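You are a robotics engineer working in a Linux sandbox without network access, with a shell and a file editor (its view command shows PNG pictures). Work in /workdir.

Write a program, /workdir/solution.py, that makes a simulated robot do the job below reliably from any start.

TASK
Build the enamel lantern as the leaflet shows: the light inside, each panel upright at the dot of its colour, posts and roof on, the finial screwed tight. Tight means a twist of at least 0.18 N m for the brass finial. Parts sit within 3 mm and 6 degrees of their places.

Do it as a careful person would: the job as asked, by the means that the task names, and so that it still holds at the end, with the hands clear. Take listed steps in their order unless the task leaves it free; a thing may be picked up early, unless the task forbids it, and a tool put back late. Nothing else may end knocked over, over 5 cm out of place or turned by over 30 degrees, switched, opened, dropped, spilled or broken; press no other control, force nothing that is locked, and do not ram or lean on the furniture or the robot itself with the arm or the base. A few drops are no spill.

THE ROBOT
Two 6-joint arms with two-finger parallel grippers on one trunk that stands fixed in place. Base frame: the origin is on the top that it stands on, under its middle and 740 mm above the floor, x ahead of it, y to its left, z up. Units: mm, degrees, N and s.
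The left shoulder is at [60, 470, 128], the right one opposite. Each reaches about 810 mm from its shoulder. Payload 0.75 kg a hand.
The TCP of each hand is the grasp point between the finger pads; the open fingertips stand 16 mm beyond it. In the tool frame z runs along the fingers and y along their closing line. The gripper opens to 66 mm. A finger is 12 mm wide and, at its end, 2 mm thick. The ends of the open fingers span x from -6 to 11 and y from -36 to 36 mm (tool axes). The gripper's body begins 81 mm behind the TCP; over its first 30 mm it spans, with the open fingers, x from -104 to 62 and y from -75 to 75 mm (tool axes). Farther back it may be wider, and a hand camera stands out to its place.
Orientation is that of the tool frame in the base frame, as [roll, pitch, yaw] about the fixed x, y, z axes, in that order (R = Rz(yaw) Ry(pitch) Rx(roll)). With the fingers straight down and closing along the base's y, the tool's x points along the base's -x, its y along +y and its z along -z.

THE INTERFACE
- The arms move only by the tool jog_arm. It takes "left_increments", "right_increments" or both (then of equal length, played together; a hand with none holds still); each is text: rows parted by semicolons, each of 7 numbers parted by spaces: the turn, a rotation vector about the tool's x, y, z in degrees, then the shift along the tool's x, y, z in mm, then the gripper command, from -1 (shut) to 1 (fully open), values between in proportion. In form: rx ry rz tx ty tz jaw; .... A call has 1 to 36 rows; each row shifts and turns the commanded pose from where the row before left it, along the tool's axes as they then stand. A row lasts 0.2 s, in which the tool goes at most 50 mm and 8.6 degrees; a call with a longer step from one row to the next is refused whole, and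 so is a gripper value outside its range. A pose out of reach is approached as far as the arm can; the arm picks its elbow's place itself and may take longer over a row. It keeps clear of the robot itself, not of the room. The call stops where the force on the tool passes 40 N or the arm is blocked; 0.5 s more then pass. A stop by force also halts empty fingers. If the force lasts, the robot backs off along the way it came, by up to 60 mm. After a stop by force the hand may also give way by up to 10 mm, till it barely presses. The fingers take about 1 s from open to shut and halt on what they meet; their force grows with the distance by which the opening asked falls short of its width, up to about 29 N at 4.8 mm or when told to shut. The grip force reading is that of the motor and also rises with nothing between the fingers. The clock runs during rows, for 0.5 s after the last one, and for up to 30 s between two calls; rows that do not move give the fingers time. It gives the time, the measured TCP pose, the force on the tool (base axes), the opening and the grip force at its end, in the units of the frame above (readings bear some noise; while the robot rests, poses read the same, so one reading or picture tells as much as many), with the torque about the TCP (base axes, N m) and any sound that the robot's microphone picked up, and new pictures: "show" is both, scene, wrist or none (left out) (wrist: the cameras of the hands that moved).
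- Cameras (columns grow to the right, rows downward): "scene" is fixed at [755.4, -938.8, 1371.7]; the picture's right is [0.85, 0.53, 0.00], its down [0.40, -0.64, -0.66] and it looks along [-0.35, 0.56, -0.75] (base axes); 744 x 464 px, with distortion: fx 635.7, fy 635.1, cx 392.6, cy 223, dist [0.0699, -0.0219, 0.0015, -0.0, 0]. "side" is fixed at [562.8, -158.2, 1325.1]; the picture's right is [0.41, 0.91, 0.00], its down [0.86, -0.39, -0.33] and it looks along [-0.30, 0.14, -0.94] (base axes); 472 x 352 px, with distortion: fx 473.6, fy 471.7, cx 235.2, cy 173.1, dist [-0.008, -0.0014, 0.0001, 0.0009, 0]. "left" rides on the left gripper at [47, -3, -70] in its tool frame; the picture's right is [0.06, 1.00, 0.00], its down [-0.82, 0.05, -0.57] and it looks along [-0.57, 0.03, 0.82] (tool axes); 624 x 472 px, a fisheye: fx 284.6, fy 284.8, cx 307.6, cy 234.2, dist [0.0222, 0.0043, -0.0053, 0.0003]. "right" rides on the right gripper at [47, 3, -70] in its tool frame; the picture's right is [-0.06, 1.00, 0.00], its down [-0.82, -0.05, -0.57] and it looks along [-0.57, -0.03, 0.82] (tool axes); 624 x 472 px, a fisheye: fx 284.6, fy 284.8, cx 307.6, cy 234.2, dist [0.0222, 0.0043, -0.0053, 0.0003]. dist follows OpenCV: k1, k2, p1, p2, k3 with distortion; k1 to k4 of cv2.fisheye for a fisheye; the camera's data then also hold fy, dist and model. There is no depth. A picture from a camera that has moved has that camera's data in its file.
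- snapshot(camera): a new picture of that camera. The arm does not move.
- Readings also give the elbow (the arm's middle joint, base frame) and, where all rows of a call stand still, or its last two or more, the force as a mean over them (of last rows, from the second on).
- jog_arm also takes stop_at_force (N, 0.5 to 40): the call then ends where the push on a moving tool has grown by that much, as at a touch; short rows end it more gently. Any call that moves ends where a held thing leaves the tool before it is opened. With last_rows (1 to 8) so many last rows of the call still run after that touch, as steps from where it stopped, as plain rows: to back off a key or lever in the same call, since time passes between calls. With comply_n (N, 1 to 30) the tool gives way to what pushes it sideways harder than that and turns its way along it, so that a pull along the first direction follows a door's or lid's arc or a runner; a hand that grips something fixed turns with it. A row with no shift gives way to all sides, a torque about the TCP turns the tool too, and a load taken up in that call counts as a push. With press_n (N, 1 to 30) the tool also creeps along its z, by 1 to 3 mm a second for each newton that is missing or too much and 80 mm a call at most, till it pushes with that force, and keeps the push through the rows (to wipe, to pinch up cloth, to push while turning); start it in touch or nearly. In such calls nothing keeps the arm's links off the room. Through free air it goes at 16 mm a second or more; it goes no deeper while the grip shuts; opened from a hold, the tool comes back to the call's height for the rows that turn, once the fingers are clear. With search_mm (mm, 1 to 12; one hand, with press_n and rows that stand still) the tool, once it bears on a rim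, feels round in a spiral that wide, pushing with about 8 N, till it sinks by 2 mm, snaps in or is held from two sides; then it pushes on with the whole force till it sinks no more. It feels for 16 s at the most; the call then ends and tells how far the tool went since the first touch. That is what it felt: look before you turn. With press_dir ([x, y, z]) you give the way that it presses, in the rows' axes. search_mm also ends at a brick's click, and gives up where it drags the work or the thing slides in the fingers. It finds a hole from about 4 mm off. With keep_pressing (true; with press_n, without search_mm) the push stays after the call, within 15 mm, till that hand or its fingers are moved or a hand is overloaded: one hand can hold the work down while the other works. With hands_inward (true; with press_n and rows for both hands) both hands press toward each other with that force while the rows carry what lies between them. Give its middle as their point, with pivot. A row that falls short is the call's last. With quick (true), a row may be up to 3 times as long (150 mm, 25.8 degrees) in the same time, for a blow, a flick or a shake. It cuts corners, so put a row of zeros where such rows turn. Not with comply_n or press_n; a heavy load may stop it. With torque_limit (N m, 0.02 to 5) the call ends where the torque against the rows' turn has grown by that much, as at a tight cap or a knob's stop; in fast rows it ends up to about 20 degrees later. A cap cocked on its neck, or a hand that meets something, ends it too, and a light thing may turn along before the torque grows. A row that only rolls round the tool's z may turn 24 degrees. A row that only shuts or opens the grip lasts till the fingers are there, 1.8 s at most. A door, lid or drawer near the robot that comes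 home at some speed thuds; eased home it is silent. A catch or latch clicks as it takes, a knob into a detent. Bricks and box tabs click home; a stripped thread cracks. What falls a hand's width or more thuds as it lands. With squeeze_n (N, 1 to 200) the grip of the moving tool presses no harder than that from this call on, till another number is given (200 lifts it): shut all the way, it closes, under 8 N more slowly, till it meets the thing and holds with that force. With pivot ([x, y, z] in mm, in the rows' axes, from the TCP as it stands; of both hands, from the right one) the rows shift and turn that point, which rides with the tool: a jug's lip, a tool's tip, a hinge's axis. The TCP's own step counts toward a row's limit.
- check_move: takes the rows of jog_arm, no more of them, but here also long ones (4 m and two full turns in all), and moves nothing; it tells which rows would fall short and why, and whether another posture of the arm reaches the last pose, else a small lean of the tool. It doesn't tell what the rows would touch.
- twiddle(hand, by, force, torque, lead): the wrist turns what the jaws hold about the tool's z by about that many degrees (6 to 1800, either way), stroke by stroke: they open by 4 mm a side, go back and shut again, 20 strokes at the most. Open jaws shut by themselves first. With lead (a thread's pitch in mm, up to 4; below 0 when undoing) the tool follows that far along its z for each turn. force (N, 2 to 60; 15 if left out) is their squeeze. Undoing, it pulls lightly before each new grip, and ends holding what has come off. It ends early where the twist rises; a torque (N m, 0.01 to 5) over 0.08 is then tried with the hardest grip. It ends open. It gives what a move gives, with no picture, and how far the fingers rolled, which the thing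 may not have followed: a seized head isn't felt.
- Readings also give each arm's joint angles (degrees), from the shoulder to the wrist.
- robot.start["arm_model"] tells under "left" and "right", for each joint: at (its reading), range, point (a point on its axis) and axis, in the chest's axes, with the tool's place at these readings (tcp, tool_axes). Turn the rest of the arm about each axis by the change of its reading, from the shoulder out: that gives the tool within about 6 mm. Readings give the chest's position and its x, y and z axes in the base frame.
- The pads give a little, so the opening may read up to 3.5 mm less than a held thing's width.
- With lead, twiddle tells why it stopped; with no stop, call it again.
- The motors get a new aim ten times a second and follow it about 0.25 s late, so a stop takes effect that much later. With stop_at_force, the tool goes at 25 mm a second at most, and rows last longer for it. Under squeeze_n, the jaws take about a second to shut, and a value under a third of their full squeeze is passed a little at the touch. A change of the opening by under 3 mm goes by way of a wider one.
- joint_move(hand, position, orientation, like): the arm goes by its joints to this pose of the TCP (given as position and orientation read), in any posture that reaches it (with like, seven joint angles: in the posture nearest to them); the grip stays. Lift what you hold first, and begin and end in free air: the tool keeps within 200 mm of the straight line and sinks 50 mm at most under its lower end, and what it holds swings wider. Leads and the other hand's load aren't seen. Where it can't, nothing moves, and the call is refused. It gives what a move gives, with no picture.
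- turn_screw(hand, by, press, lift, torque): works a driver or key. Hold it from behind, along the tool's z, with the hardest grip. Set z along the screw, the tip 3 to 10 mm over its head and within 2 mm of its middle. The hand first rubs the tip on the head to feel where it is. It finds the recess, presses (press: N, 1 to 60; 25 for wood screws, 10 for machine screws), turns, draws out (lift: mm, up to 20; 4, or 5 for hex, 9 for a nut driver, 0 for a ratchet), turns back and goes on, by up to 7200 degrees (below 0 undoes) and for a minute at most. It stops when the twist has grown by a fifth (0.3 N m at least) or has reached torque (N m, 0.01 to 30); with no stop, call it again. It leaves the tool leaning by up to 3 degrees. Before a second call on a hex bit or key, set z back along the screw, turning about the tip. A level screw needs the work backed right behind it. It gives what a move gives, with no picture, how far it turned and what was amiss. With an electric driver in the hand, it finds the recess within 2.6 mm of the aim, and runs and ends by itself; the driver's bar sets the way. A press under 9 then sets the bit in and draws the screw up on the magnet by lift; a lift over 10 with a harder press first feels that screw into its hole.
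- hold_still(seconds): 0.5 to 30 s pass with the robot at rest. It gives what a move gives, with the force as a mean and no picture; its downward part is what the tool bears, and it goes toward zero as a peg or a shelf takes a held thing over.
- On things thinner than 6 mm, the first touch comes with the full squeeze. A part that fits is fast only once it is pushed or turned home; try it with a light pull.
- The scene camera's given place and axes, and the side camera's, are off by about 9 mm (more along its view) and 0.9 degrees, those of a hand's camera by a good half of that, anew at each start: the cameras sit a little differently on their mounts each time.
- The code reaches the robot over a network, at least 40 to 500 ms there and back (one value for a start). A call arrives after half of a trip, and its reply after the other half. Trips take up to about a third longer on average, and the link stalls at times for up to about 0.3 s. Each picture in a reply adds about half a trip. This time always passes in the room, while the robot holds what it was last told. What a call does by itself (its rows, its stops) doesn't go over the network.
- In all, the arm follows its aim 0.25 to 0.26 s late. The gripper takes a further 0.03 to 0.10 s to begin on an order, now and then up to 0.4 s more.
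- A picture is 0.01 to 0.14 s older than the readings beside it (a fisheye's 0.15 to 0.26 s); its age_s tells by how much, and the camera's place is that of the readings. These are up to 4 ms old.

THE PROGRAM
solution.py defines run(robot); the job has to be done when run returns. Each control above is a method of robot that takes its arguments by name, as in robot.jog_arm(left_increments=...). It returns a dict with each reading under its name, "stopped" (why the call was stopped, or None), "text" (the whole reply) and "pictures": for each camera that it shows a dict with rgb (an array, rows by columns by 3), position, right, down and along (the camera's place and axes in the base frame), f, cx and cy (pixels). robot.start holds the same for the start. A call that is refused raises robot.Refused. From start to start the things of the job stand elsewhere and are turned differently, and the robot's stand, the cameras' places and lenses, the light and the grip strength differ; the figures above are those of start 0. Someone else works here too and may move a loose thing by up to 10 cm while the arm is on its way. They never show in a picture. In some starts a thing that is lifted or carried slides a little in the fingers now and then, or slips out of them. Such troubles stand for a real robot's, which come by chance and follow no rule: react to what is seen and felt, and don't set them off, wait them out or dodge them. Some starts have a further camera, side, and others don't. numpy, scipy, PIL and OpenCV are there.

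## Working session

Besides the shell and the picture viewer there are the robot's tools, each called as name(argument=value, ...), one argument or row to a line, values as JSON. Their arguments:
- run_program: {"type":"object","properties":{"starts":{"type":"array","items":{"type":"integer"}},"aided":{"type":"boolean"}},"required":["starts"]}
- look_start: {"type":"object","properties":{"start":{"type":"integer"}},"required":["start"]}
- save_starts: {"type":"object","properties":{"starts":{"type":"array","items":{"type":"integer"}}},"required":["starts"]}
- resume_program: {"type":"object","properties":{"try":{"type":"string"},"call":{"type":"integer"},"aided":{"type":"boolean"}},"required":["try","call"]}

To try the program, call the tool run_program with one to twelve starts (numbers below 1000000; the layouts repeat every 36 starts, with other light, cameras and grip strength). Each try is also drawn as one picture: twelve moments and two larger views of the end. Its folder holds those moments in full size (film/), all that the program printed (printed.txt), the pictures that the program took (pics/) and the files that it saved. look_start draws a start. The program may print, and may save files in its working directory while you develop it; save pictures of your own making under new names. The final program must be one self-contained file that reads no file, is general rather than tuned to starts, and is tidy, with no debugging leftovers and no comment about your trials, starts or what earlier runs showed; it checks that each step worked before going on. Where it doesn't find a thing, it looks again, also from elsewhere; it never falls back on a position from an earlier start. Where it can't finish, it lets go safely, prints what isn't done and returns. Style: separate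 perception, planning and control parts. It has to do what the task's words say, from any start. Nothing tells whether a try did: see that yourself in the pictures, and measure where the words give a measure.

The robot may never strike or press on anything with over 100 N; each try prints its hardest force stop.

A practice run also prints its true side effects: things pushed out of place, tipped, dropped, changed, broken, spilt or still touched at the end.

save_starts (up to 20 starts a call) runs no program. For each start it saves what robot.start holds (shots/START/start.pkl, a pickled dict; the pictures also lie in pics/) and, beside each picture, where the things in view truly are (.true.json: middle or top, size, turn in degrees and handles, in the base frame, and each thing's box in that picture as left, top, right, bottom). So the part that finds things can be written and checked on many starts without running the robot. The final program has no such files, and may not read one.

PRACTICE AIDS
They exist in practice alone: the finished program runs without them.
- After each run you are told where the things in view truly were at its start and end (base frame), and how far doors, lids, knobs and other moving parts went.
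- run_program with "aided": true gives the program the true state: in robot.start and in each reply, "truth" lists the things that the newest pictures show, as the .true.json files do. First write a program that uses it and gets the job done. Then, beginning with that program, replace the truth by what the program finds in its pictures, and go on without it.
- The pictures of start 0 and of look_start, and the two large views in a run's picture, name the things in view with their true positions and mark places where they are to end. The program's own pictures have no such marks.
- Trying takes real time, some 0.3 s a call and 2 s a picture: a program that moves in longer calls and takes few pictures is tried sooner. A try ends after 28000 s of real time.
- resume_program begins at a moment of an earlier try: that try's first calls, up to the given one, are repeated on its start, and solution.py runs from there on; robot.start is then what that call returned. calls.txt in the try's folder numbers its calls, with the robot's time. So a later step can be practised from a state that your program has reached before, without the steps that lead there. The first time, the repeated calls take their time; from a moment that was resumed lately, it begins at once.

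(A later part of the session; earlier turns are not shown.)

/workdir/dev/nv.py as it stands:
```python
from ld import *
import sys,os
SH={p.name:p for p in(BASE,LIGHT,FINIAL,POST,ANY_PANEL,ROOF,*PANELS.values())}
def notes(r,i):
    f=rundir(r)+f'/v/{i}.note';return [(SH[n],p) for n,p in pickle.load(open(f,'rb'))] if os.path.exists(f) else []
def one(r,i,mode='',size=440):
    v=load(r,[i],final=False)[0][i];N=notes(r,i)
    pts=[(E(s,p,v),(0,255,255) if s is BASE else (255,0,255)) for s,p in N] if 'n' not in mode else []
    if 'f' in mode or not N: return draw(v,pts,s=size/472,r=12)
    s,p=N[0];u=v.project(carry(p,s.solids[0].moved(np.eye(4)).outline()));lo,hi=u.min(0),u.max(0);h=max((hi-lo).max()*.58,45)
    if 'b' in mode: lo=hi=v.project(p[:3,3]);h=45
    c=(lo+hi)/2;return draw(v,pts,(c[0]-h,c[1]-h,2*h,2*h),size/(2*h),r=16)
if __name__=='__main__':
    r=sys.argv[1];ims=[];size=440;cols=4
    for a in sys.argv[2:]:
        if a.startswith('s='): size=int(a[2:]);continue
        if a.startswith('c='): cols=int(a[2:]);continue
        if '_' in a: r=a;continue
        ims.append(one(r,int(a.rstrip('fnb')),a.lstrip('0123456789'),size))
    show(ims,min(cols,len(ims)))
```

```bash
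cd /workdir; cat src/70_survey.py src/90_job.py
```

```text
class Surveyor:
    """Takes the cameras round and keeps the world up to date with what they see."""
    HALVES = {"right": ((-60, -440), (360, 40)), "left": ((-60, -40), (360, 440))}
    KIT = ((ANY_PANEL, 6, "right"), (POST, 6, "left"), (ROOF, 1, "left"), (LIGHT, 1, "right"), (FINIAL, 1, "right"))

    def __init__(self, hands, world):
        self.hands, self.world = hands, world
        self.hand = hands["left"]  # the one at work; the other is out of its way
        self.overviews = {}

    def use(self, side):
        if self.hand.side != side:
            self.park()
            self.hand = self.hands[side]
        return self.hand

    def arms(self):
        """Both arms, the one at work first."""
        return sorted((hand.arm for hand in self.hands.values()), key=lambda arm: arm is not self.hand.arm)

    def park(self):
        self.hand.travel(self.hand.router(self.world), self.hand.arm.rest)

    def visit(self, postures):
        hand, router = self.hand, self.hand.router(self.world)
        if not postures:
            raise Trouble(f"the {hand.side} camera finds no place to look from")
        return [hand.travel(router, joints, look=True) for joints in tour(hand.joints, postures)]

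    def look_round(self, target, distance, count, **angles):
        """Views of a point from so many sides."""
        self.hand.spread()
        return self.visit(viewpoints(self.hand.router(self.world), self.hand.joints, target, distance, count, **angles))

    def look_over(self, side, xs=(110, 240)):
        """Takes new views of this half of the table."""
        hand = self.use(side)
        hand.spread()
        router = Router(hand.arm, [TABLE, *FIXTURES, World.UNSEEN], FULL_OPENING)
        self.overviews[side] = self.visit([joints for x in xs for joints in viewpoints(
            router, hand.joints, np.array([x, -245.0 * hand.arm.sign, 50]), 330, 3, leans=(-20, 0, 20))])

    def glimpse_base(self):
        """Finds the bare base roughly: the view that shows it, and its pose there."""
        for target in np.array([(230, 0, 20), (170, 60, 20), (280, -60, 20), (170, -60, 20), (280, 60, 20)], float):
            view, = self.look_round(target, 330, 1, leans=(0, 15))
            fit = spot_base(view, target, 150)
            if fit:
                return view, fit.pose
        raise Trouble("the base is nowhere to be seen")

    def sight_base(self, side):
        """Looks at the bare base from several sides, which also shows where the camera sits on the
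        hand.  Returns the views that show the base, each with its fit."""
        hand = self.use(side)
        first, pose = self.glimpse_base()
        options = [first.joints] + look_options(hand.router(self.world), np.r_[pose[:2, 3], 20], 325)
        views = [first] + self.visit(spread_out(options, np.array(options) * [3, 1, 1, 1.5, 1, 0.5], 6)[1:])
        if not calibrate_mount(hand.arm, views):
            raise Trouble(f"the {side} camera does not show its fingers clearly")
        found = [(view, fit) for view in views if (fit := spot_base(view, pose[:3, 3], 70))]
        if len(found) < 4:
            raise Trouble(f"the {side} camera does not show the base clearly")
        return found

    def calibrate(self):
        """Finds the errors of both arms, the base and its dots, and takes the first overviews."""
        found = []
        for side in self.hands:
            found += self.sight_base(side)
            self.look_over(side)
        views, fits = zip(*found)
        arms = [hand.arm for hand in self.hands.values()]
        pose, errors = calibrate_arms(arms, views, fits)
        log('cal', errors, twist(pose))
        if any(np.median([error for error, view in zip(errors, views) if view.arm is arm]) > 5 for arm in arms):
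            raise Trouble("the views of the base do not agree")
        self.world.set_base(pose)
        self.world.dots = deal_colours(self.dot_shares(views))
        for view in itertools.chain(*self.overviews.values()):
            view.refresh()

    def dot_shares(self, views):
        pose = self.world.base_pose
        blockers = [BASE.rod.moved(pose), *self.world.thing_solids()]
        return np.array([colour_shares(carry(pose, BASE.dot(k)), Z, views, blockers) for k in range(6)])

    def seek(self, part, count, side, stances):
        """The poses of so many parts that are not yet accounted for.  Looks on this side first, and
        takes more overviews, from other places, where those at hand do not do."""
        poses, sides = [], sorted(self.hands, key=lambda other: other != side)
        for xs, side in itertools.product(((110, 240), (170, 290)), sides):
            if xs != (110, 240) or side not in self.overviews:
                self.look_over(side, xs)
            known = self.world.solids() + [solid.moved(pose) for pose in poses for solid in part.solids]
            poses += find_parts(part, count - len(poses), self.overviews[side], stances, *self.HALVES[side], known)
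            if len(poses) == count:
                return poses
        raise Trouble(f"a {part.name} is nowhere to be seen")

    def take_stock(self):
        world = self.world
        world.things = []
        for part, count, side in self.KIT:
            world.things += [Thing(part, pose) for pose in self.seek(part, count, side, part.rests())]
        views, panels = [*itertools.chain(*self.overviews.values())], world.loose(ANY_PANEL)
        shares = [colour_shares(carry(panel.pose, panel.part.enamel), panel.pose[:3, 0], views, world.solids(panel))
                  for panel in panels]
        for panel, colour in zip(panels, deal_colours(shares)):
            panel.part = PANELS[colour]
        world.clutter = [thing.part.holder.moved(thing.pose) for thing in world.things if thing.part.holder]
        world.spots = plain_spots(views, world.solids())
        log('stock', world.dots, *[f"\n   {t} {t.middle} {t.pose[:3, 2]}" for t in world.things])

    def nearer_side(self, point):
        return min(self.hands, key=lambda side: norm(self.hands[side].arm.shoulder - point) + 60 * (side != self.hand.side))

    def inspect(self, thing, span):
        """Looks from near by and from three sides for a thing that may lie any way round."""
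        part, middle = thing.part, thing.middle
        self.use(self.nearer_side(middle))
        views = self.look_round(middle, 145 + 2 * part.solids[0].half.max(), 3, leans=(-25, 0, 20), rolls=(-25, 0, 25))
        pose = find_stance(part, middle, span, views, self.world.solids(thing))
        if pose is not None:
            thing.pose, thing.lost = pose, False
        log('inspect', thing, pose is not None, thing.middle, thing.pose[:3, 2])

    def locate(self, thing):
        """Finds a thing near where it was last seen, else anywhere on the table."""
        thing.lost = True
        self.inspect(thing, 45)
        if thing.lost:
            self.overviews = {}
            part = thing.part
            thing.pose, = self.seek(part, 1, self.nearer_side(thing.middle), part.rests(fallen=True))
            self.inspect(thing, 30)
        if thing.lost:
            raise Trouble(f"the {thing} cannot be made out")

    def see_base(self, view):
        """Finds the base anew, so that it is known as this hand sees it here."""
        world, load = self.world, self.hand.thing
        if load is not None and load.part is LIGHT:  # it hides the rod, which is what shows the tilt
            tilt, prior = 0.05, world.base_pose
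        else:
            tilt, prior = 0.4, levelled(world.base_pose)
        fit = fit_edges(BASE, world.base_pose, [view], [tilt, tilt, 1, 3, 3, 2], (9, *WIDE), world.thing_solids(),
                        prior=prior)
        note('base', view, BASE, fit.pose)
        log('  base', fit.share, fit.support, fit.sought, twist(inv(world.base_pose) @ fit.pose))
        if fit.confirms:
            world.set_base(fit.pose)
        return fit

    def see_roof(self, view, roof):
        fit = fit_edges(ROOF, roof.pose, [view], [0.5, 0.5, 2, 3, 3, 2], (9, *WIDE), self.world.thing_solids(roof))
        note('roof', view, ROOF, fit.pose)
        log('  roof', fit.share, fit.support, fit.sought, twist(inv(roof.pose) @ fit.pose))
        return fit

    def see_lantern(self, view):
        """Finds the lantern anew from above: by its base, or by its roof once that is on.  Where too
        little of it shows, it is taken to be where it was."""
        world, roof = self.world, self.world.roof
        fit = self.see_roof(view, roof) if roof else self.see_base(view)
        if fit.refutes:
            raise Trouble("the lantern is not where it was")
        if roof and fit.confirms:
            world.set_base(shifted(world.base_pose, fit.pose[:3, 3] - roof.pose[:3, 3]))
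            world.set_seat(roof, fit.pose)

    def find_lantern(self):
        """Finds the lantern again where it may have been pushed."""
        world, hand, roof = self.world, self.hand, self.world.roof
        shape, pose = (ROOF, roof.pose) if roof else (BASE, world.base_pose)
        riders = [] if roof else world.riders()
        for distance in (300, 350):
            views = self.look_round(pose[:3, 3] + 40 * Z, distance, 2, leans=(-30, -15, 0))
            for view in reversed(views):
                load = [solid.moved(view.tool @ hand.held) for solid in hand.thing.part.solids] if hand.thing else []
                found = find_pushed(shape, pose, view, riders, load)
                log('find lantern', None if found is None else twist(inv(pose) @ found))
                if found is not None:
                    world.set_base(found @ inv(pose) @ world.base_pose)
                    return None if roof else self.turn_by_dots(views)
        raise Trouble("the base is nowhere to be seen")

    def turn_by_dots(self, views):
        """Gives the base, which looks the same every 60 degrees, the turn that its dots show."""
        world, shares = self.world, self.dot_shares(views)
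        columns = [ENAMELS.index(colour) for colour in world.dots]
        sixths = max(range(-2, 4), key=lambda k: np.roll(shares, -k, 0)[range(6), columns].sum() - 0.3 * abs(k))
        world.set_base(world.base_pose @ spun(60 * sixths))

    def look_sides(self):
        return self.look_round(carry(self.world.base_pose, 85 * Z), 250, 3, leans=(-35, -20), rolls=(-10, 0, 10))

    def lean_scores(self, view):
        world = self.world
        return np.array([lean_scores(panel.part, panel.pose, view, world.solids(panel))
                         for panel in world.fitted(Panel)]).reshape(-1, len(LEANS))

    def audit(self):
        """Looks the open lantern over and returns the panels that lean.  Parts that are gone count as lost."""
        world, leans, reds = self.world, 0, 0
        panels, posts = world.fitted(Panel), world.fitted(Post)
        for view in self.look_sides():
            if self.see_base(view).confirms:
                leans += self.lean_scores(view)
                reds += np.array([presence(POST, post.pose, view, world.solids(post)) for post in posts])
        if not np.any(leans):
            raise Trouble("the lantern is not where it was")
        log('leans', [(int(bearing(p.pose[:3, 3] - world.base_pose[:3, 3]) % 360), float(LEANS[s.argmax()] * np.sign(p.seat[:3, 0] @ p.seat[:3, 3])), round(float(s.max()), 1)) for p, s in zip(panels, leans)], 'reds', reds.T)
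        gone = [post for post, (red, shown) in zip(posts, reds) if shown > 0.5 and red < 0.25 * shown]
        gone += [panel for panel, scores in zip(panels, leans) if scores.max() < 0.6]
        for thing in gone:
            thing.seat, thing.lost = None, True
        if gone:
            raise Trouble(f"a {gone[0]} is gone from the lantern")
        return [panel for panel, scores in zip(panels, leans) if abs(LEANS[scores.argmax()]) > 1.4]

    def audit_roofed(self):
        """Finds how the roof sits, and returns the panels that plainly lean under it.  Only the near
        side shows there, so both cameras go round."""
        world, roof, leans, shifts = self.world, self.world.roof, 0, []
        roof.seat = spun(bearing(roof.seat[:3, 0])) @ frame(position=ROOF.SEAT * Z)
        for arm in self.arms():
            self.use(arm.side)
            for view in self.look_sides():
                fit = fit_edges(Roofed(world.riders()), levelled(world.base_pose), [view], [0.4, 0.4, 1, 3, 3, 2],
                                (9, *WIDE))
                if fit.confirms:
                    world.set_base(fit.pose)
                    leans += self.lean_scores(view)
                    shifts += roof_shift(view, world.base_pose, roof.seat, world.thing_solids())
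        if not shifts:
            raise Trouble("the lantern is not where it was")
        world.set_seat(roof, roof.pose @ motion(np.median(shifts, 0)))
        margins = leans[:, np.abs(LEANS) > 3].max(1) - leans[:, np.abs(LEANS) < 2].max(1)
        log('roofed', margins, len(shifts), twist(roof.seat) - [0, 0, 0, 0, 0, ROOF.SEAT], wrapped(bearing(roof.seat[:3, 0]), 60))
        return [panel for panel, margin in zip(world.fitted(Panel), margins) if margin > 0.4]


# ----------------------------------------------------------------------------------------------
# The job
# ----------------------------------------------------------------------------------------------

class Job:
    """Does what is to be done next by the state of the world, so that it goes on from any mishap."""
    MISHAPS_IN_A_ROW, MISHAPS = 5, 20

    def __init__(self, robot):
        self.hands = {side: Hand(robot, side) for side in ("right", "left")}
        self.arms = {side: hand.arm for side, hand in self.hands.items()}
        for hand in self.hands.values():
            calibrate_mount(hand.arm, [hand.view()])
        self.world = World()
        self.surveyor = Surveyor(self.hands, self.world)
        self.fitter = Fitter(self.surveyor)
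        self.steps, self.twist, self.checked = None, None, False
        self.mishaps = 0  # since the last step that worked

    def fetch(self, part, way):
        """Gets a part of this kind into a hand that can lead it along the way."""
        world, surveyor, fitter = self.world, self.surveyor, self.fitter
        if part in (LIGHT, FINIAL) and world.loose(part)[0].home is None:
            surveyor.locate(world.loose(part)[0])
        for _ in range(3):
            plan = plan_fetch(self.arms.values(), world, world.loose(part), way)
            surveyor.use(plan.side)
            if part in (LIGHT, ROOF) and plan.way is way:  # once in the hand, these hide the rod
                surveyor.see_lantern(fitter.arrive(way[2] @ plan.spin @ plan.hold))
            fitter.pick(plan.thing, plan.hold)
            fitter.spin = plan.spin
            if plan.way is way:
                return
            log('staging', plan.side, plan.way[-1][:3, 3], angle_between(plan.hold[:3, 2], -Z))
            fitter.set_down(plan.way[-1])
        raise Trouble(f"the {part.name} cannot be brought to its place")

    def install(self, part, seat):
        if self.surveyor.hand.thing is None:
            if part is ROOF or part is POST and not self.world.fitted(Post):
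                self.set_upright()
            self.fetch(part, way_in(part, self.world.base_pose @ seat))
        self.fitter.lead_in(seat)
        self.fitter.put_home()

    def set_upright(self):
        """Straightens the panels that lean in their slots, till none does."""
        for _ in range(7):
            leaning = self.surveyor.audit()
            if not leaning:
                return
            for panel in leaning:
                self.fitter.straighten(panel)
        raise Trouble("a panel does not stay upright")

    def fault(self):
        """Looks the roofed lantern over and tells what is wrong with it, if anything."""
        leaning, roof = self.surveyor.audit_roofed(), self.world.roof
        if leaning:
            return f"a {leaning[0]} leans under the roof"
        if norm(roof.seat[:3, 3] - ROOF.SEAT * Z) > 3 or abs(wrapped(bearing(roof.seat[:3, 0]), 60)) > 5:
            return "the roof does not sit in its place"
        return None

    def check_roof(self):
        """Takes the roof off again if anything is wrong under it."""
        fault = self.fault()
        if fault:
            roof = self.world.roof
            way = way_down(roof.home, RUN_UP + TRAY_TOP)
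            plan = plan_transfer(self.arms.values(), self.world, [roof], way, ROOF.grips, 2)
            if plan is not None:
                self.surveyor.use(plan.side)
                self.fitter.pick(roof, plan.hold)
            raise Trouble(fault)
        self.checked = True

    def screw(self):
        """Screws the finial tight with the hand that is over it, else with one that reaches it."""
        finial, = self.world.fitted(Finial)
        way = way_down(finial.pose, FINIAL.run_up)
        if norm((self.surveyor.hand.pose - way[0] @ FINIAL.grips[0])[:3, 3]) > 15:
            side, hold = plan_approach(self.surveyor.arms(), self.world, finial, way, [(0, FINIAL.grips[0])], FULL_OPENING)
            self.surveyor.use(side).asked_opening = FULL_OPENING
            self.surveyor.see_lantern(self.fitter.arrive(way[0] @ hold))
        self.twist = Screwer(self.surveyor, finial).screw()

    def recover(self):
        """Gets clear after a mishap and finds out where things are now."""
        world, surveyor, hand = self.world, self.surveyor, self.surveyor.hand
        self.fitter.back_off()
        if hand.thing is not None and (self.mishaps > 2 or hand.thing.part is ROOF):
            self.fitter.put_back()
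        surveyor.find_lantern()
        for thing in [thing for thing in world.things if thing.lost]:
            surveyor.locate(thing)
            for part, seat in self.steps:
                off = inv(world.base_pose @ seat) @ thing.pose
                if part is thing.part and world.is_open(part, seat) and norm(off[:3, 3]) < 4 and off[2, 2] > 0.98:
                    thing.seat = nearest_turn(seat, seat @ off, part.turns[1])

    def open_steps(self):
        return [(part, seat) for part, seat in self.steps if self.world.is_open(part, seat)]

    def advance(self):
        """Does the next step."""
        if self.steps is None:
            self.surveyor.calibrate()
            self.surveyor.take_stock()
            self.steps = leaflet_steps(self.world, self.arms)
            return
        mark(self)
        if self.mishaps:
            self.recover()
        if self.world.roof and not self.checked:
            self.check_roof()
        elif self.open_steps():
            self.install(*self.open_steps()[0])
        else:
            self.screw()

    def build(self):
        """Builds the lantern; raises Trouble when the mishaps get too many."""
        spare = self.MISHAPS
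        while self.twist is None:
            try:
                self.advance()
                self.mishaps = 0
            except Trouble as trouble:
                log('MISHAP', trouble)
                self.mishaps, spare = self.mishaps + 1, spare - 1
                if self.mishaps >= self.MISHAPS_IN_A_ROW or not spare:
                    raise
                print(f"Trying again: {trouble}.")
        mark(self)
        fault = self.fault()
        if fault:
            raise Trouble(fault)

    def clear_away(self):
        """Puts back what is still in the hand and takes the hand out of the way."""
        hand = self.surveyor.hand
        if self.steps is not None:
            self.fitter.back_off()
        if hand.thing is not None:
            self.fitter.put_back()
        self.surveyor.park()

    def left_undone(self):
        if self.steps is None:
            return ["all of it"]
        return [f"fitting a {part.name}" for part, _ in self.open_steps()] + ["tightening the finial"] * (not self.twist)


def run(robot):
    job = Job(robot)
    try:
        job.build()
        print(f"The lantern is built; its finial took a twist of {job.twist:.2f} N m.")
    except Trouble as trouble:
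        print(f"The lantern is not finished: {trouble}.  Not done: {', '.join(job.left_undone()) or 'mending that'}.")
    try:
        job.clear_away()
    except Trouble as trouble:
        print(f"The hand could not be taken clear: {trouble}.")
```

```bash
cd /workdir; cat src/80_fitting.py
```

```text
class Fitter:
    """Moves parts with the hand that is at work: into its fingers, and from there to the table or to their seats."""
    # Where a part is aimed, about its seat, till it goes in.
    PROBES = [0 * X, 0 * X, *(r * heading(a + 30 * r) for r in (1.8, 3.6) for a in (0, 180, 60, 240, 120, 300))]

    def __init__(self, surveyor):
        self.surveyor, self.world = surveyor, surveyor.world
        self.seat, self.spin = None, np.eye(4)  # where the load is to go, and its turn about its axis there

    @property
    def hand(self):
        return self.surveyor.hand

    def arrive(self, pose):
        return self.hand.arrive(self.hand.router(self.world), pose)

    def sight(self, thing, view):
        """Finds a thing anew from above, just before it is taken."""
        part = thing.part
        if thing.pose[2, 2] > 0.99:
            spread, pivot = np.minimum(part.slop, (2, 2, 5, 4, 4, 2)), None
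        else:
            spread, pivot = (1.5, 1.5, 3, 4, 4, 1.5), frame(position=thing.middle)
        seen = track(part, thing.pose, view, spread, pivot, self.world.solids(thing))
        note('pick', view, part, seen.pose)
        log('pick', thing, seen.colours, seen.outline, twist(inv(thing.pose) @ seen.pose))
        if min(seen.colours, seen.outline) < 0.15 or seen.colours + seen.outline < 0.6:
            thing.seat, thing.lost = None, True
            raise Trouble(f"the {thing} is not where it was")
        thing.pose = seen.pose

    def pick(self, thing, hold):
        """Takes the thing by this hold and lifts it."""
        hand, part = self.hand, thing.part
        hand.asked_opening = part.opening
        self.sight(thing, self.arrive(way_down(thing.pose @ hold)[0]))
        for heed in (1, 0.5, 0.5, 0.5):
            hand.run_in(way_down(thing.pose @ hold), heed=heed)
            miss = inv(thing.pose @ hold) @ hand.pose
            log('  at grasp', twist(miss))
            if norm(miss[:3, 3] / part.leeway) < 1:
                break
        hand.set_opening(0)
        hand.thing, hand.held = thing, squared(part, inv(hand.pose) @ thing.pose)
        if not hand.loaded:
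            hand.set_opening(part.opening)
            raise Trouble(f"the {thing} is not in the fingers")
        if thing.seat is None:
            thing.home, height = thing.pose, RUN_UP
        else:
            thing.seat, height = None, part.entry + part.run_up
        self.see_load(hand.rise(height, look=True))

    def see_load(self, view, hemmed_in=False):
        """Finds how the load lies in the hand; it may have slid.  Hemmed in by other parts it is
        easily mistaken, so there only a plain sight counts for that."""
        hand, thing, part = self.hand, self.hand.thing, self.hand.thing.part
        if not hand.loaded:
            raise Trouble(f"the {thing} is not in the fingers")
        pads, blockers = view.tool @ frame(position=PAD), self.world.solids(thing)
        seen, slid = (track(part, view.tool @ hand.held, view, give, pads, blockers)
                      for give in (part.give, np.maximum(part.give, (0, 5, 0, 5, 0, 7))))
        if slid.outline > max(seen.outline + 0.15, 0.5 * hemmed_in):
            log('  wider', seen.colours, seen.outline, slid.colours, slid.outline, twist(inv(seen.pose) @ slid.pose))
            seen = slid
        note('held', view, part, seen.pose)
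        log('  held', hand.opening, seen.colours, seen.outline, (inv(view.tool) @ seen.pose)[:3, 3], twist(inv(view.tool @ hand.held) @ seen.pose)[[0, 1, 5]])
        if max(seen.colours, seen.outline) < 0.15:
            raise Trouble(f"the {thing} does not lie in the hand as it should")
        hand.held, thing.pose = inv(view.tool) @ seen.pose, seen.pose

    def plan_way(self, way):
        hand = self.hand
        spin = plan_delivery(hand.arm, self.world, hand.thing, hand.held, hand.joints, way, self.spin)
        if spin is None:
            raise Trouble(f"the {hand.thing} cannot be brought there as it is held")
        self.spin = spin

    def set_down(self, place):
        """Stands the load at a place on the table, or on the tray if there is one."""
        hand, thing = self.hand, self.hand.thing

        def above(height):
            return shifted(place, height * Z) @ self.spin @ inv(hand.held)

        self.plan_way(way_down(place, RUN_UP + TRAY_TOP))
        self.see_load(self.arrive(above(RUN_UP + TRAY_TOP)))
        hand.run_in([above(RUN_UP + TRAY_TOP), above(2 * TRAY_TOP)])
        for level in (TRAY_TOP, 0):
            hand.slide([above(level - 5)], 2.5, heed=0)
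            rest = (hand.pose @ hand.held)[:3, 3]
            log('  set down', level, rest)
            if rest[2] - place[2, 3] > level - 2:
                break
        hand.set_opening(thing.part.opening)
        thing.pose, hand.thing = frame((place @ self.spin)[:3, :3], rest), None
        hand.rise(RUN_UP)

    def put_back(self):
        """Sets the load down at a free spot, else where it came from."""
        hand, thing = self.hand, self.hand.thing
        ways = itertools.islice(free_spots(self.world, thing, [np.eye(4)]), 0 if thing.part is ROOF else 30)
        self.set_down(next((way[-1] for way in ways
                            if plan_delivery(hand.arm, self.world, thing, hand.held, hand.joints, way, self.spin)
                            is not None), thing.home))

    def over_seat(self, offset):
        """The tool's pose that puts the load at this offset from its seat."""
        return self.world.base_pose @ self.seat @ frame(position=offset) @ self.spin @ inv(self.hand.held)

    def placement(self):
        """The load's pose in the frame of its seat."""
        return inv(self.world.base_pose @ self.seat) @ self.hand.pose @ self.hand.held

    def offset(self):
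        return self.placement()[:3, 3]

    def see_both(self, view, hemmed_in=True):
        """Finds the load and the lantern in one view, unless the load hides it."""
        self.see_load(view, hemmed_in)
        if self.hand.thing.part is not ROOF:
            self.surveyor.see_lantern(view)
        log('   seen', self.offset())

    def take_aim(self, aim):
        """Runs in toward the seat till the load hovers over this point of it, or as near as a few
        runs bring it.  A part that has to pass between others tries that out beside them first."""
        part = self.hand.thing.part
        for count, aside in enumerate([part.aside / 2] * bool(part.aside) + [0] * 5):
            offsets = [pose[:3, 3] for pose in way_in(part, frame(position=aim + aside * X))[:3]]
            self.see_both(self.hand.run_in([self.over_seat(offset) for offset in offsets],
                                           heed=0.5 if count else 1, look=True))
            if not aside and norm((self.offset() - offsets[-1]) * [1, 1, 0.3]) < 1 + 0.15 * count:
                return

    def lead_in(self, seat):
        """Carries the load to its seat in the base and starts it in."""
        hand, part = self.hand, self.hand.thing.part
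        self.seat, way = seat, way_in(part, self.world.base_pose @ seat)
        self.plan_way(way)
        log(' insert', hand.thing, hand.side, hand.reach(self.over_seat((0, 0, 0))), angle_between(hand.held[:3, 2], -Z))
        view = hand.travel(hand.router(self.world), hand.reach(way[0] @ self.spin @ inv(hand.held)), look=True)
        self.see_both(view, hemmed_in=False)
        for aim in self.PROBES:
            self.take_aim(aim)
            hand.sink(self.offset()[2] - part.entry + 8, 2.5)
            log('   tried', self.offset(), hand.reply[hand.side + '_force'])
            if self.offset()[2] < part.entry - part.bite:
                return
            hand.sink(-18, 4)
        raise Trouble(f"the {hand.thing} does not go in")

    def put_home(self):
        """Lowers the load that is started in, lets go of it and checks that it sits there."""
        hand, world, thing, part = self.hand, self.world, self.hand.thing, self.hand.thing.part
        x, y, _ = self.offset() / 2
        for heights in ([part.release], *[[3, 3, part.release]] * 2):
            self.see_both(hand.slide([self.over_seat((x, y, z)) for z in heights], 4, heed=0, look=True))
            log('   home', self.offset(), hand.reply[hand.side + '_force'], bearing((inv(self.spin) @ self.placement())[:3, 0]))
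            if part is not ROOF or abs(bearing((inv(self.spin) @ self.placement())[:3, 0])) < 2.2:
                break  # else the roof has turned between the pads
        if self.offset()[2] > max(part.release, 0) + part.short:
            hand.rise(part.entry + part.run_up - self.offset()[2])
            raise Trouble(f"the {thing} does not go all the way in")
        hand.set_opening(part.width + 5)
        world.set_seat(thing, world.base_pose @ self.seat @ self.spin)
        hand.thing = None
        view = hand.rise(part.run_up, look=True)
        if part is not ROOF:
            self.surveyor.see_lantern(view)
        seen = track(part, thing.pose, view, [2, 4, 2, 1, 1, 4], thing.pose, world.thing_solids(thing))
        note('done', view, part, seen.pose)
        log('  RELEASED', seen.colours, seen.outline, twist(inv(thing.pose) @ seen.pose))
        if max(seen.colours, seen.outline) > 0.15 and seen.pose[2, 3] - thing.pose[2, 3] < 6:
            return
        if isinstance(part, (Panel, Post)):  # these are hard to make out from straight above
            self.surveyor.audit()
        else:
            thing.seat, thing.lost = None, True
            raise Trouble(f"the {thing} does not sit in its place")

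    def straighten(self, panel):
        """Brings a leaning panel upright between the fingers, which stop just short of gripping it."""
        side, hold = plan_approach(self.surveyor.arms(), self.world, panel, way_down(panel.pose), Panel.STRADDLES,
                                   Panel.STRADDLE)
        hand = self.surveyor.use(side)
        hand.asked_opening = Panel.STRADDLE
        self.surveyor.see_lantern(self.arrive(way_down(panel.pose @ hold)[0]))
        hand.run_in(way_down(panel.pose @ hold))
        for gap in (8, 11.5, 15, 24):
            hand.set_opening(gap + 10 * abs(hold[2, 1]))
        hand.rise(RUN_UP)

    def back_off(self):
        """Gets the hand clear after a mishap; a load that has left the fingers counts as lost."""
        hand = self.hand
        if hand.thing is not None and not hand.loaded:
            hand.thing.lost, hand.thing = True, None
        elif hand.thing is None and hand.asked_opening == 0:
            hand.set_opening(hand.opening + 8)
        if hand.router(self.world).clearance(hand.joints) < TRANSIT_MARGIN or any(t.lost for t in self.world.things):
            hand.rise(2 * RUN_UP)


class Screwer:
    """Turns the finial, which sits on the start of its thread, down and tight."""
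    SEATED = ROOF.SEAT + ROOF.height + 5.5  # below this height the finial may be on the roof
    TIGHT, ENOUGH = 0.27, 0.2  # the twist aimed at, and the least that is accepted, in N m
    # Where its foot is held in the tool frame, and how far off it may be.  A deep grip slips later.
    SHALLOW, DEEP = ((2.5, 0, 20), (1.5, 1.5, 1.7)), ((2.5, 0, 18.6), (1.7, 1.8, 1.2))

    def __init__(self, surveyor, finial):
        self.surveyor, self.world, self.hand, self.finial = surveyor, surveyor.world, surveyor.hand, finial
        self.first, self.last = wrist_range(self.hand.arm, self.grip(self.SHALLOW[0]))
        self.frictions = []  # the wrist's own, felt while it turns back

    def grip(self, foot):
        """The tool's pose that has the finial's foot at this point, with the hand turned as it is."""
        rotation = tool_rotation(bearing(-self.hand.arm.pose(self.hand.aim)[:3, 0]))
        return frame(rotation, self.finial.pose[:3, 3] - rotation @ foot)

    def regrip(self, foot, leeway):
        """Opens, turns back and grips the finial anew; returns where it lies in the tool frame."""
        hand, finial = self.hand, self.finial
        hand.set_opening(FINIAL.opening)
        angle = self.first - hand.wrist
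        hand.roll(angle, 20)
        if angle < -8:
            self.frictions.append(-hand.twisting)
        turned = self.grip(foot)[:3, :3]
        for heed in (1, 0.6, 0.5, 0.5, 0.5, 0.5, 0.5):
            view = hand.run_in(way_down(frame(turned, finial.pose[:3, 3] - turned @ foot), 12), heed=heed, look=True)
            self.surveyor.see_lantern(view)
            seen = track(FINIAL, finial.pose, view, (0.2, 0.2, 0.2, 2, 2, 1))
            place = (inv(view.tool) @ seen.pose)[:3, 3]
            note('screw', view, FINIAL, seen.pose)
            log('  regrip', seen.outline, place, (inv(self.world.base_pose) @ seen.pose)[:3, 3])
            if seen.outline < 0.35:
                raise Trouble("the finial is not where it was")
            self.world.set_seat(finial, seen.pose)
            if norm((place - foot) / leeway) < 1:
                hand.set_opening(0)
                if abs(hand.opening - FINIAL.width + 1) > 2:
                    raise Trouble("the finial is not in the fingers")
                return place * [1, 0, 1]
        raise Trouble("the fingers do not get round the finial")

    def run_down(self):
        """Turns stroke by stroke till the finial meets the roof."""
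        hand, finial = self.hand, self.finial
        stroke = self.last - self.first
        lead = FINIAL.PITCH * stroke / 360
        for _ in range(int(12 / lead)):
            about = self.regrip(*self.SHALLOW)
            push = 3 * (finial.seat[2, 3] > FINIAL.THREAD_START - 1.5)
            try:
                hand.roll(self.last - hand.wrist, 8, about, lead + push, torque_limit=0.13)
                self.world.set_seat(finial, shifted(finial.pose, -lead * Z))
                log('  stroke', hand.twisting, finial.seat[2, 3])
            except Stop as stop:
                if "torque" not in str(stop):
                    raise
                if finial.seat[2, 3] < self.SEATED:
                    return
        raise Trouble("the finial does not go down its thread")

    def tighten(self):
        """Turns in small steps and feels the twist after each; returns the most that it held twice running."""
        hand, best = self.hand, 0
        for grip_place in (self.SHALLOW, self.DEEP, self.DEEP, self.DEEP):
            about, twists = self.regrip(*grip_place), [0]
            friction = np.clip(np.median(self.frictions or [0.15]), 0.07, 0.2)
            for _ in range(10):
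                hand.roll(5, 2, about)
                twists.append(hand.twisting - friction)
                best = max(best, np.mean(twists[-2:]))
                log('  twist', twists[-1], friction, hand.opening, hand.reply.get('heard'))
                if best >= self.TIGHT:
                    return best
        return best

    def screw(self):
        self.run_down()
        reached = self.tighten()
        self.hand.set_opening(FINIAL.opening)
        self.hand.rise(2 * FINIAL.run_up)
        if reached < self.ENOUGH:
            raise Trouble(f"the finial takes a twist of only {reached:.2f} N m")
        return reached
```

```bash
cd /workdir/dev; python3 nv.py 036_start117 57 63 57fn 036_start120 37 43 37fn s=400 c=3
```

```text
(no output)
```

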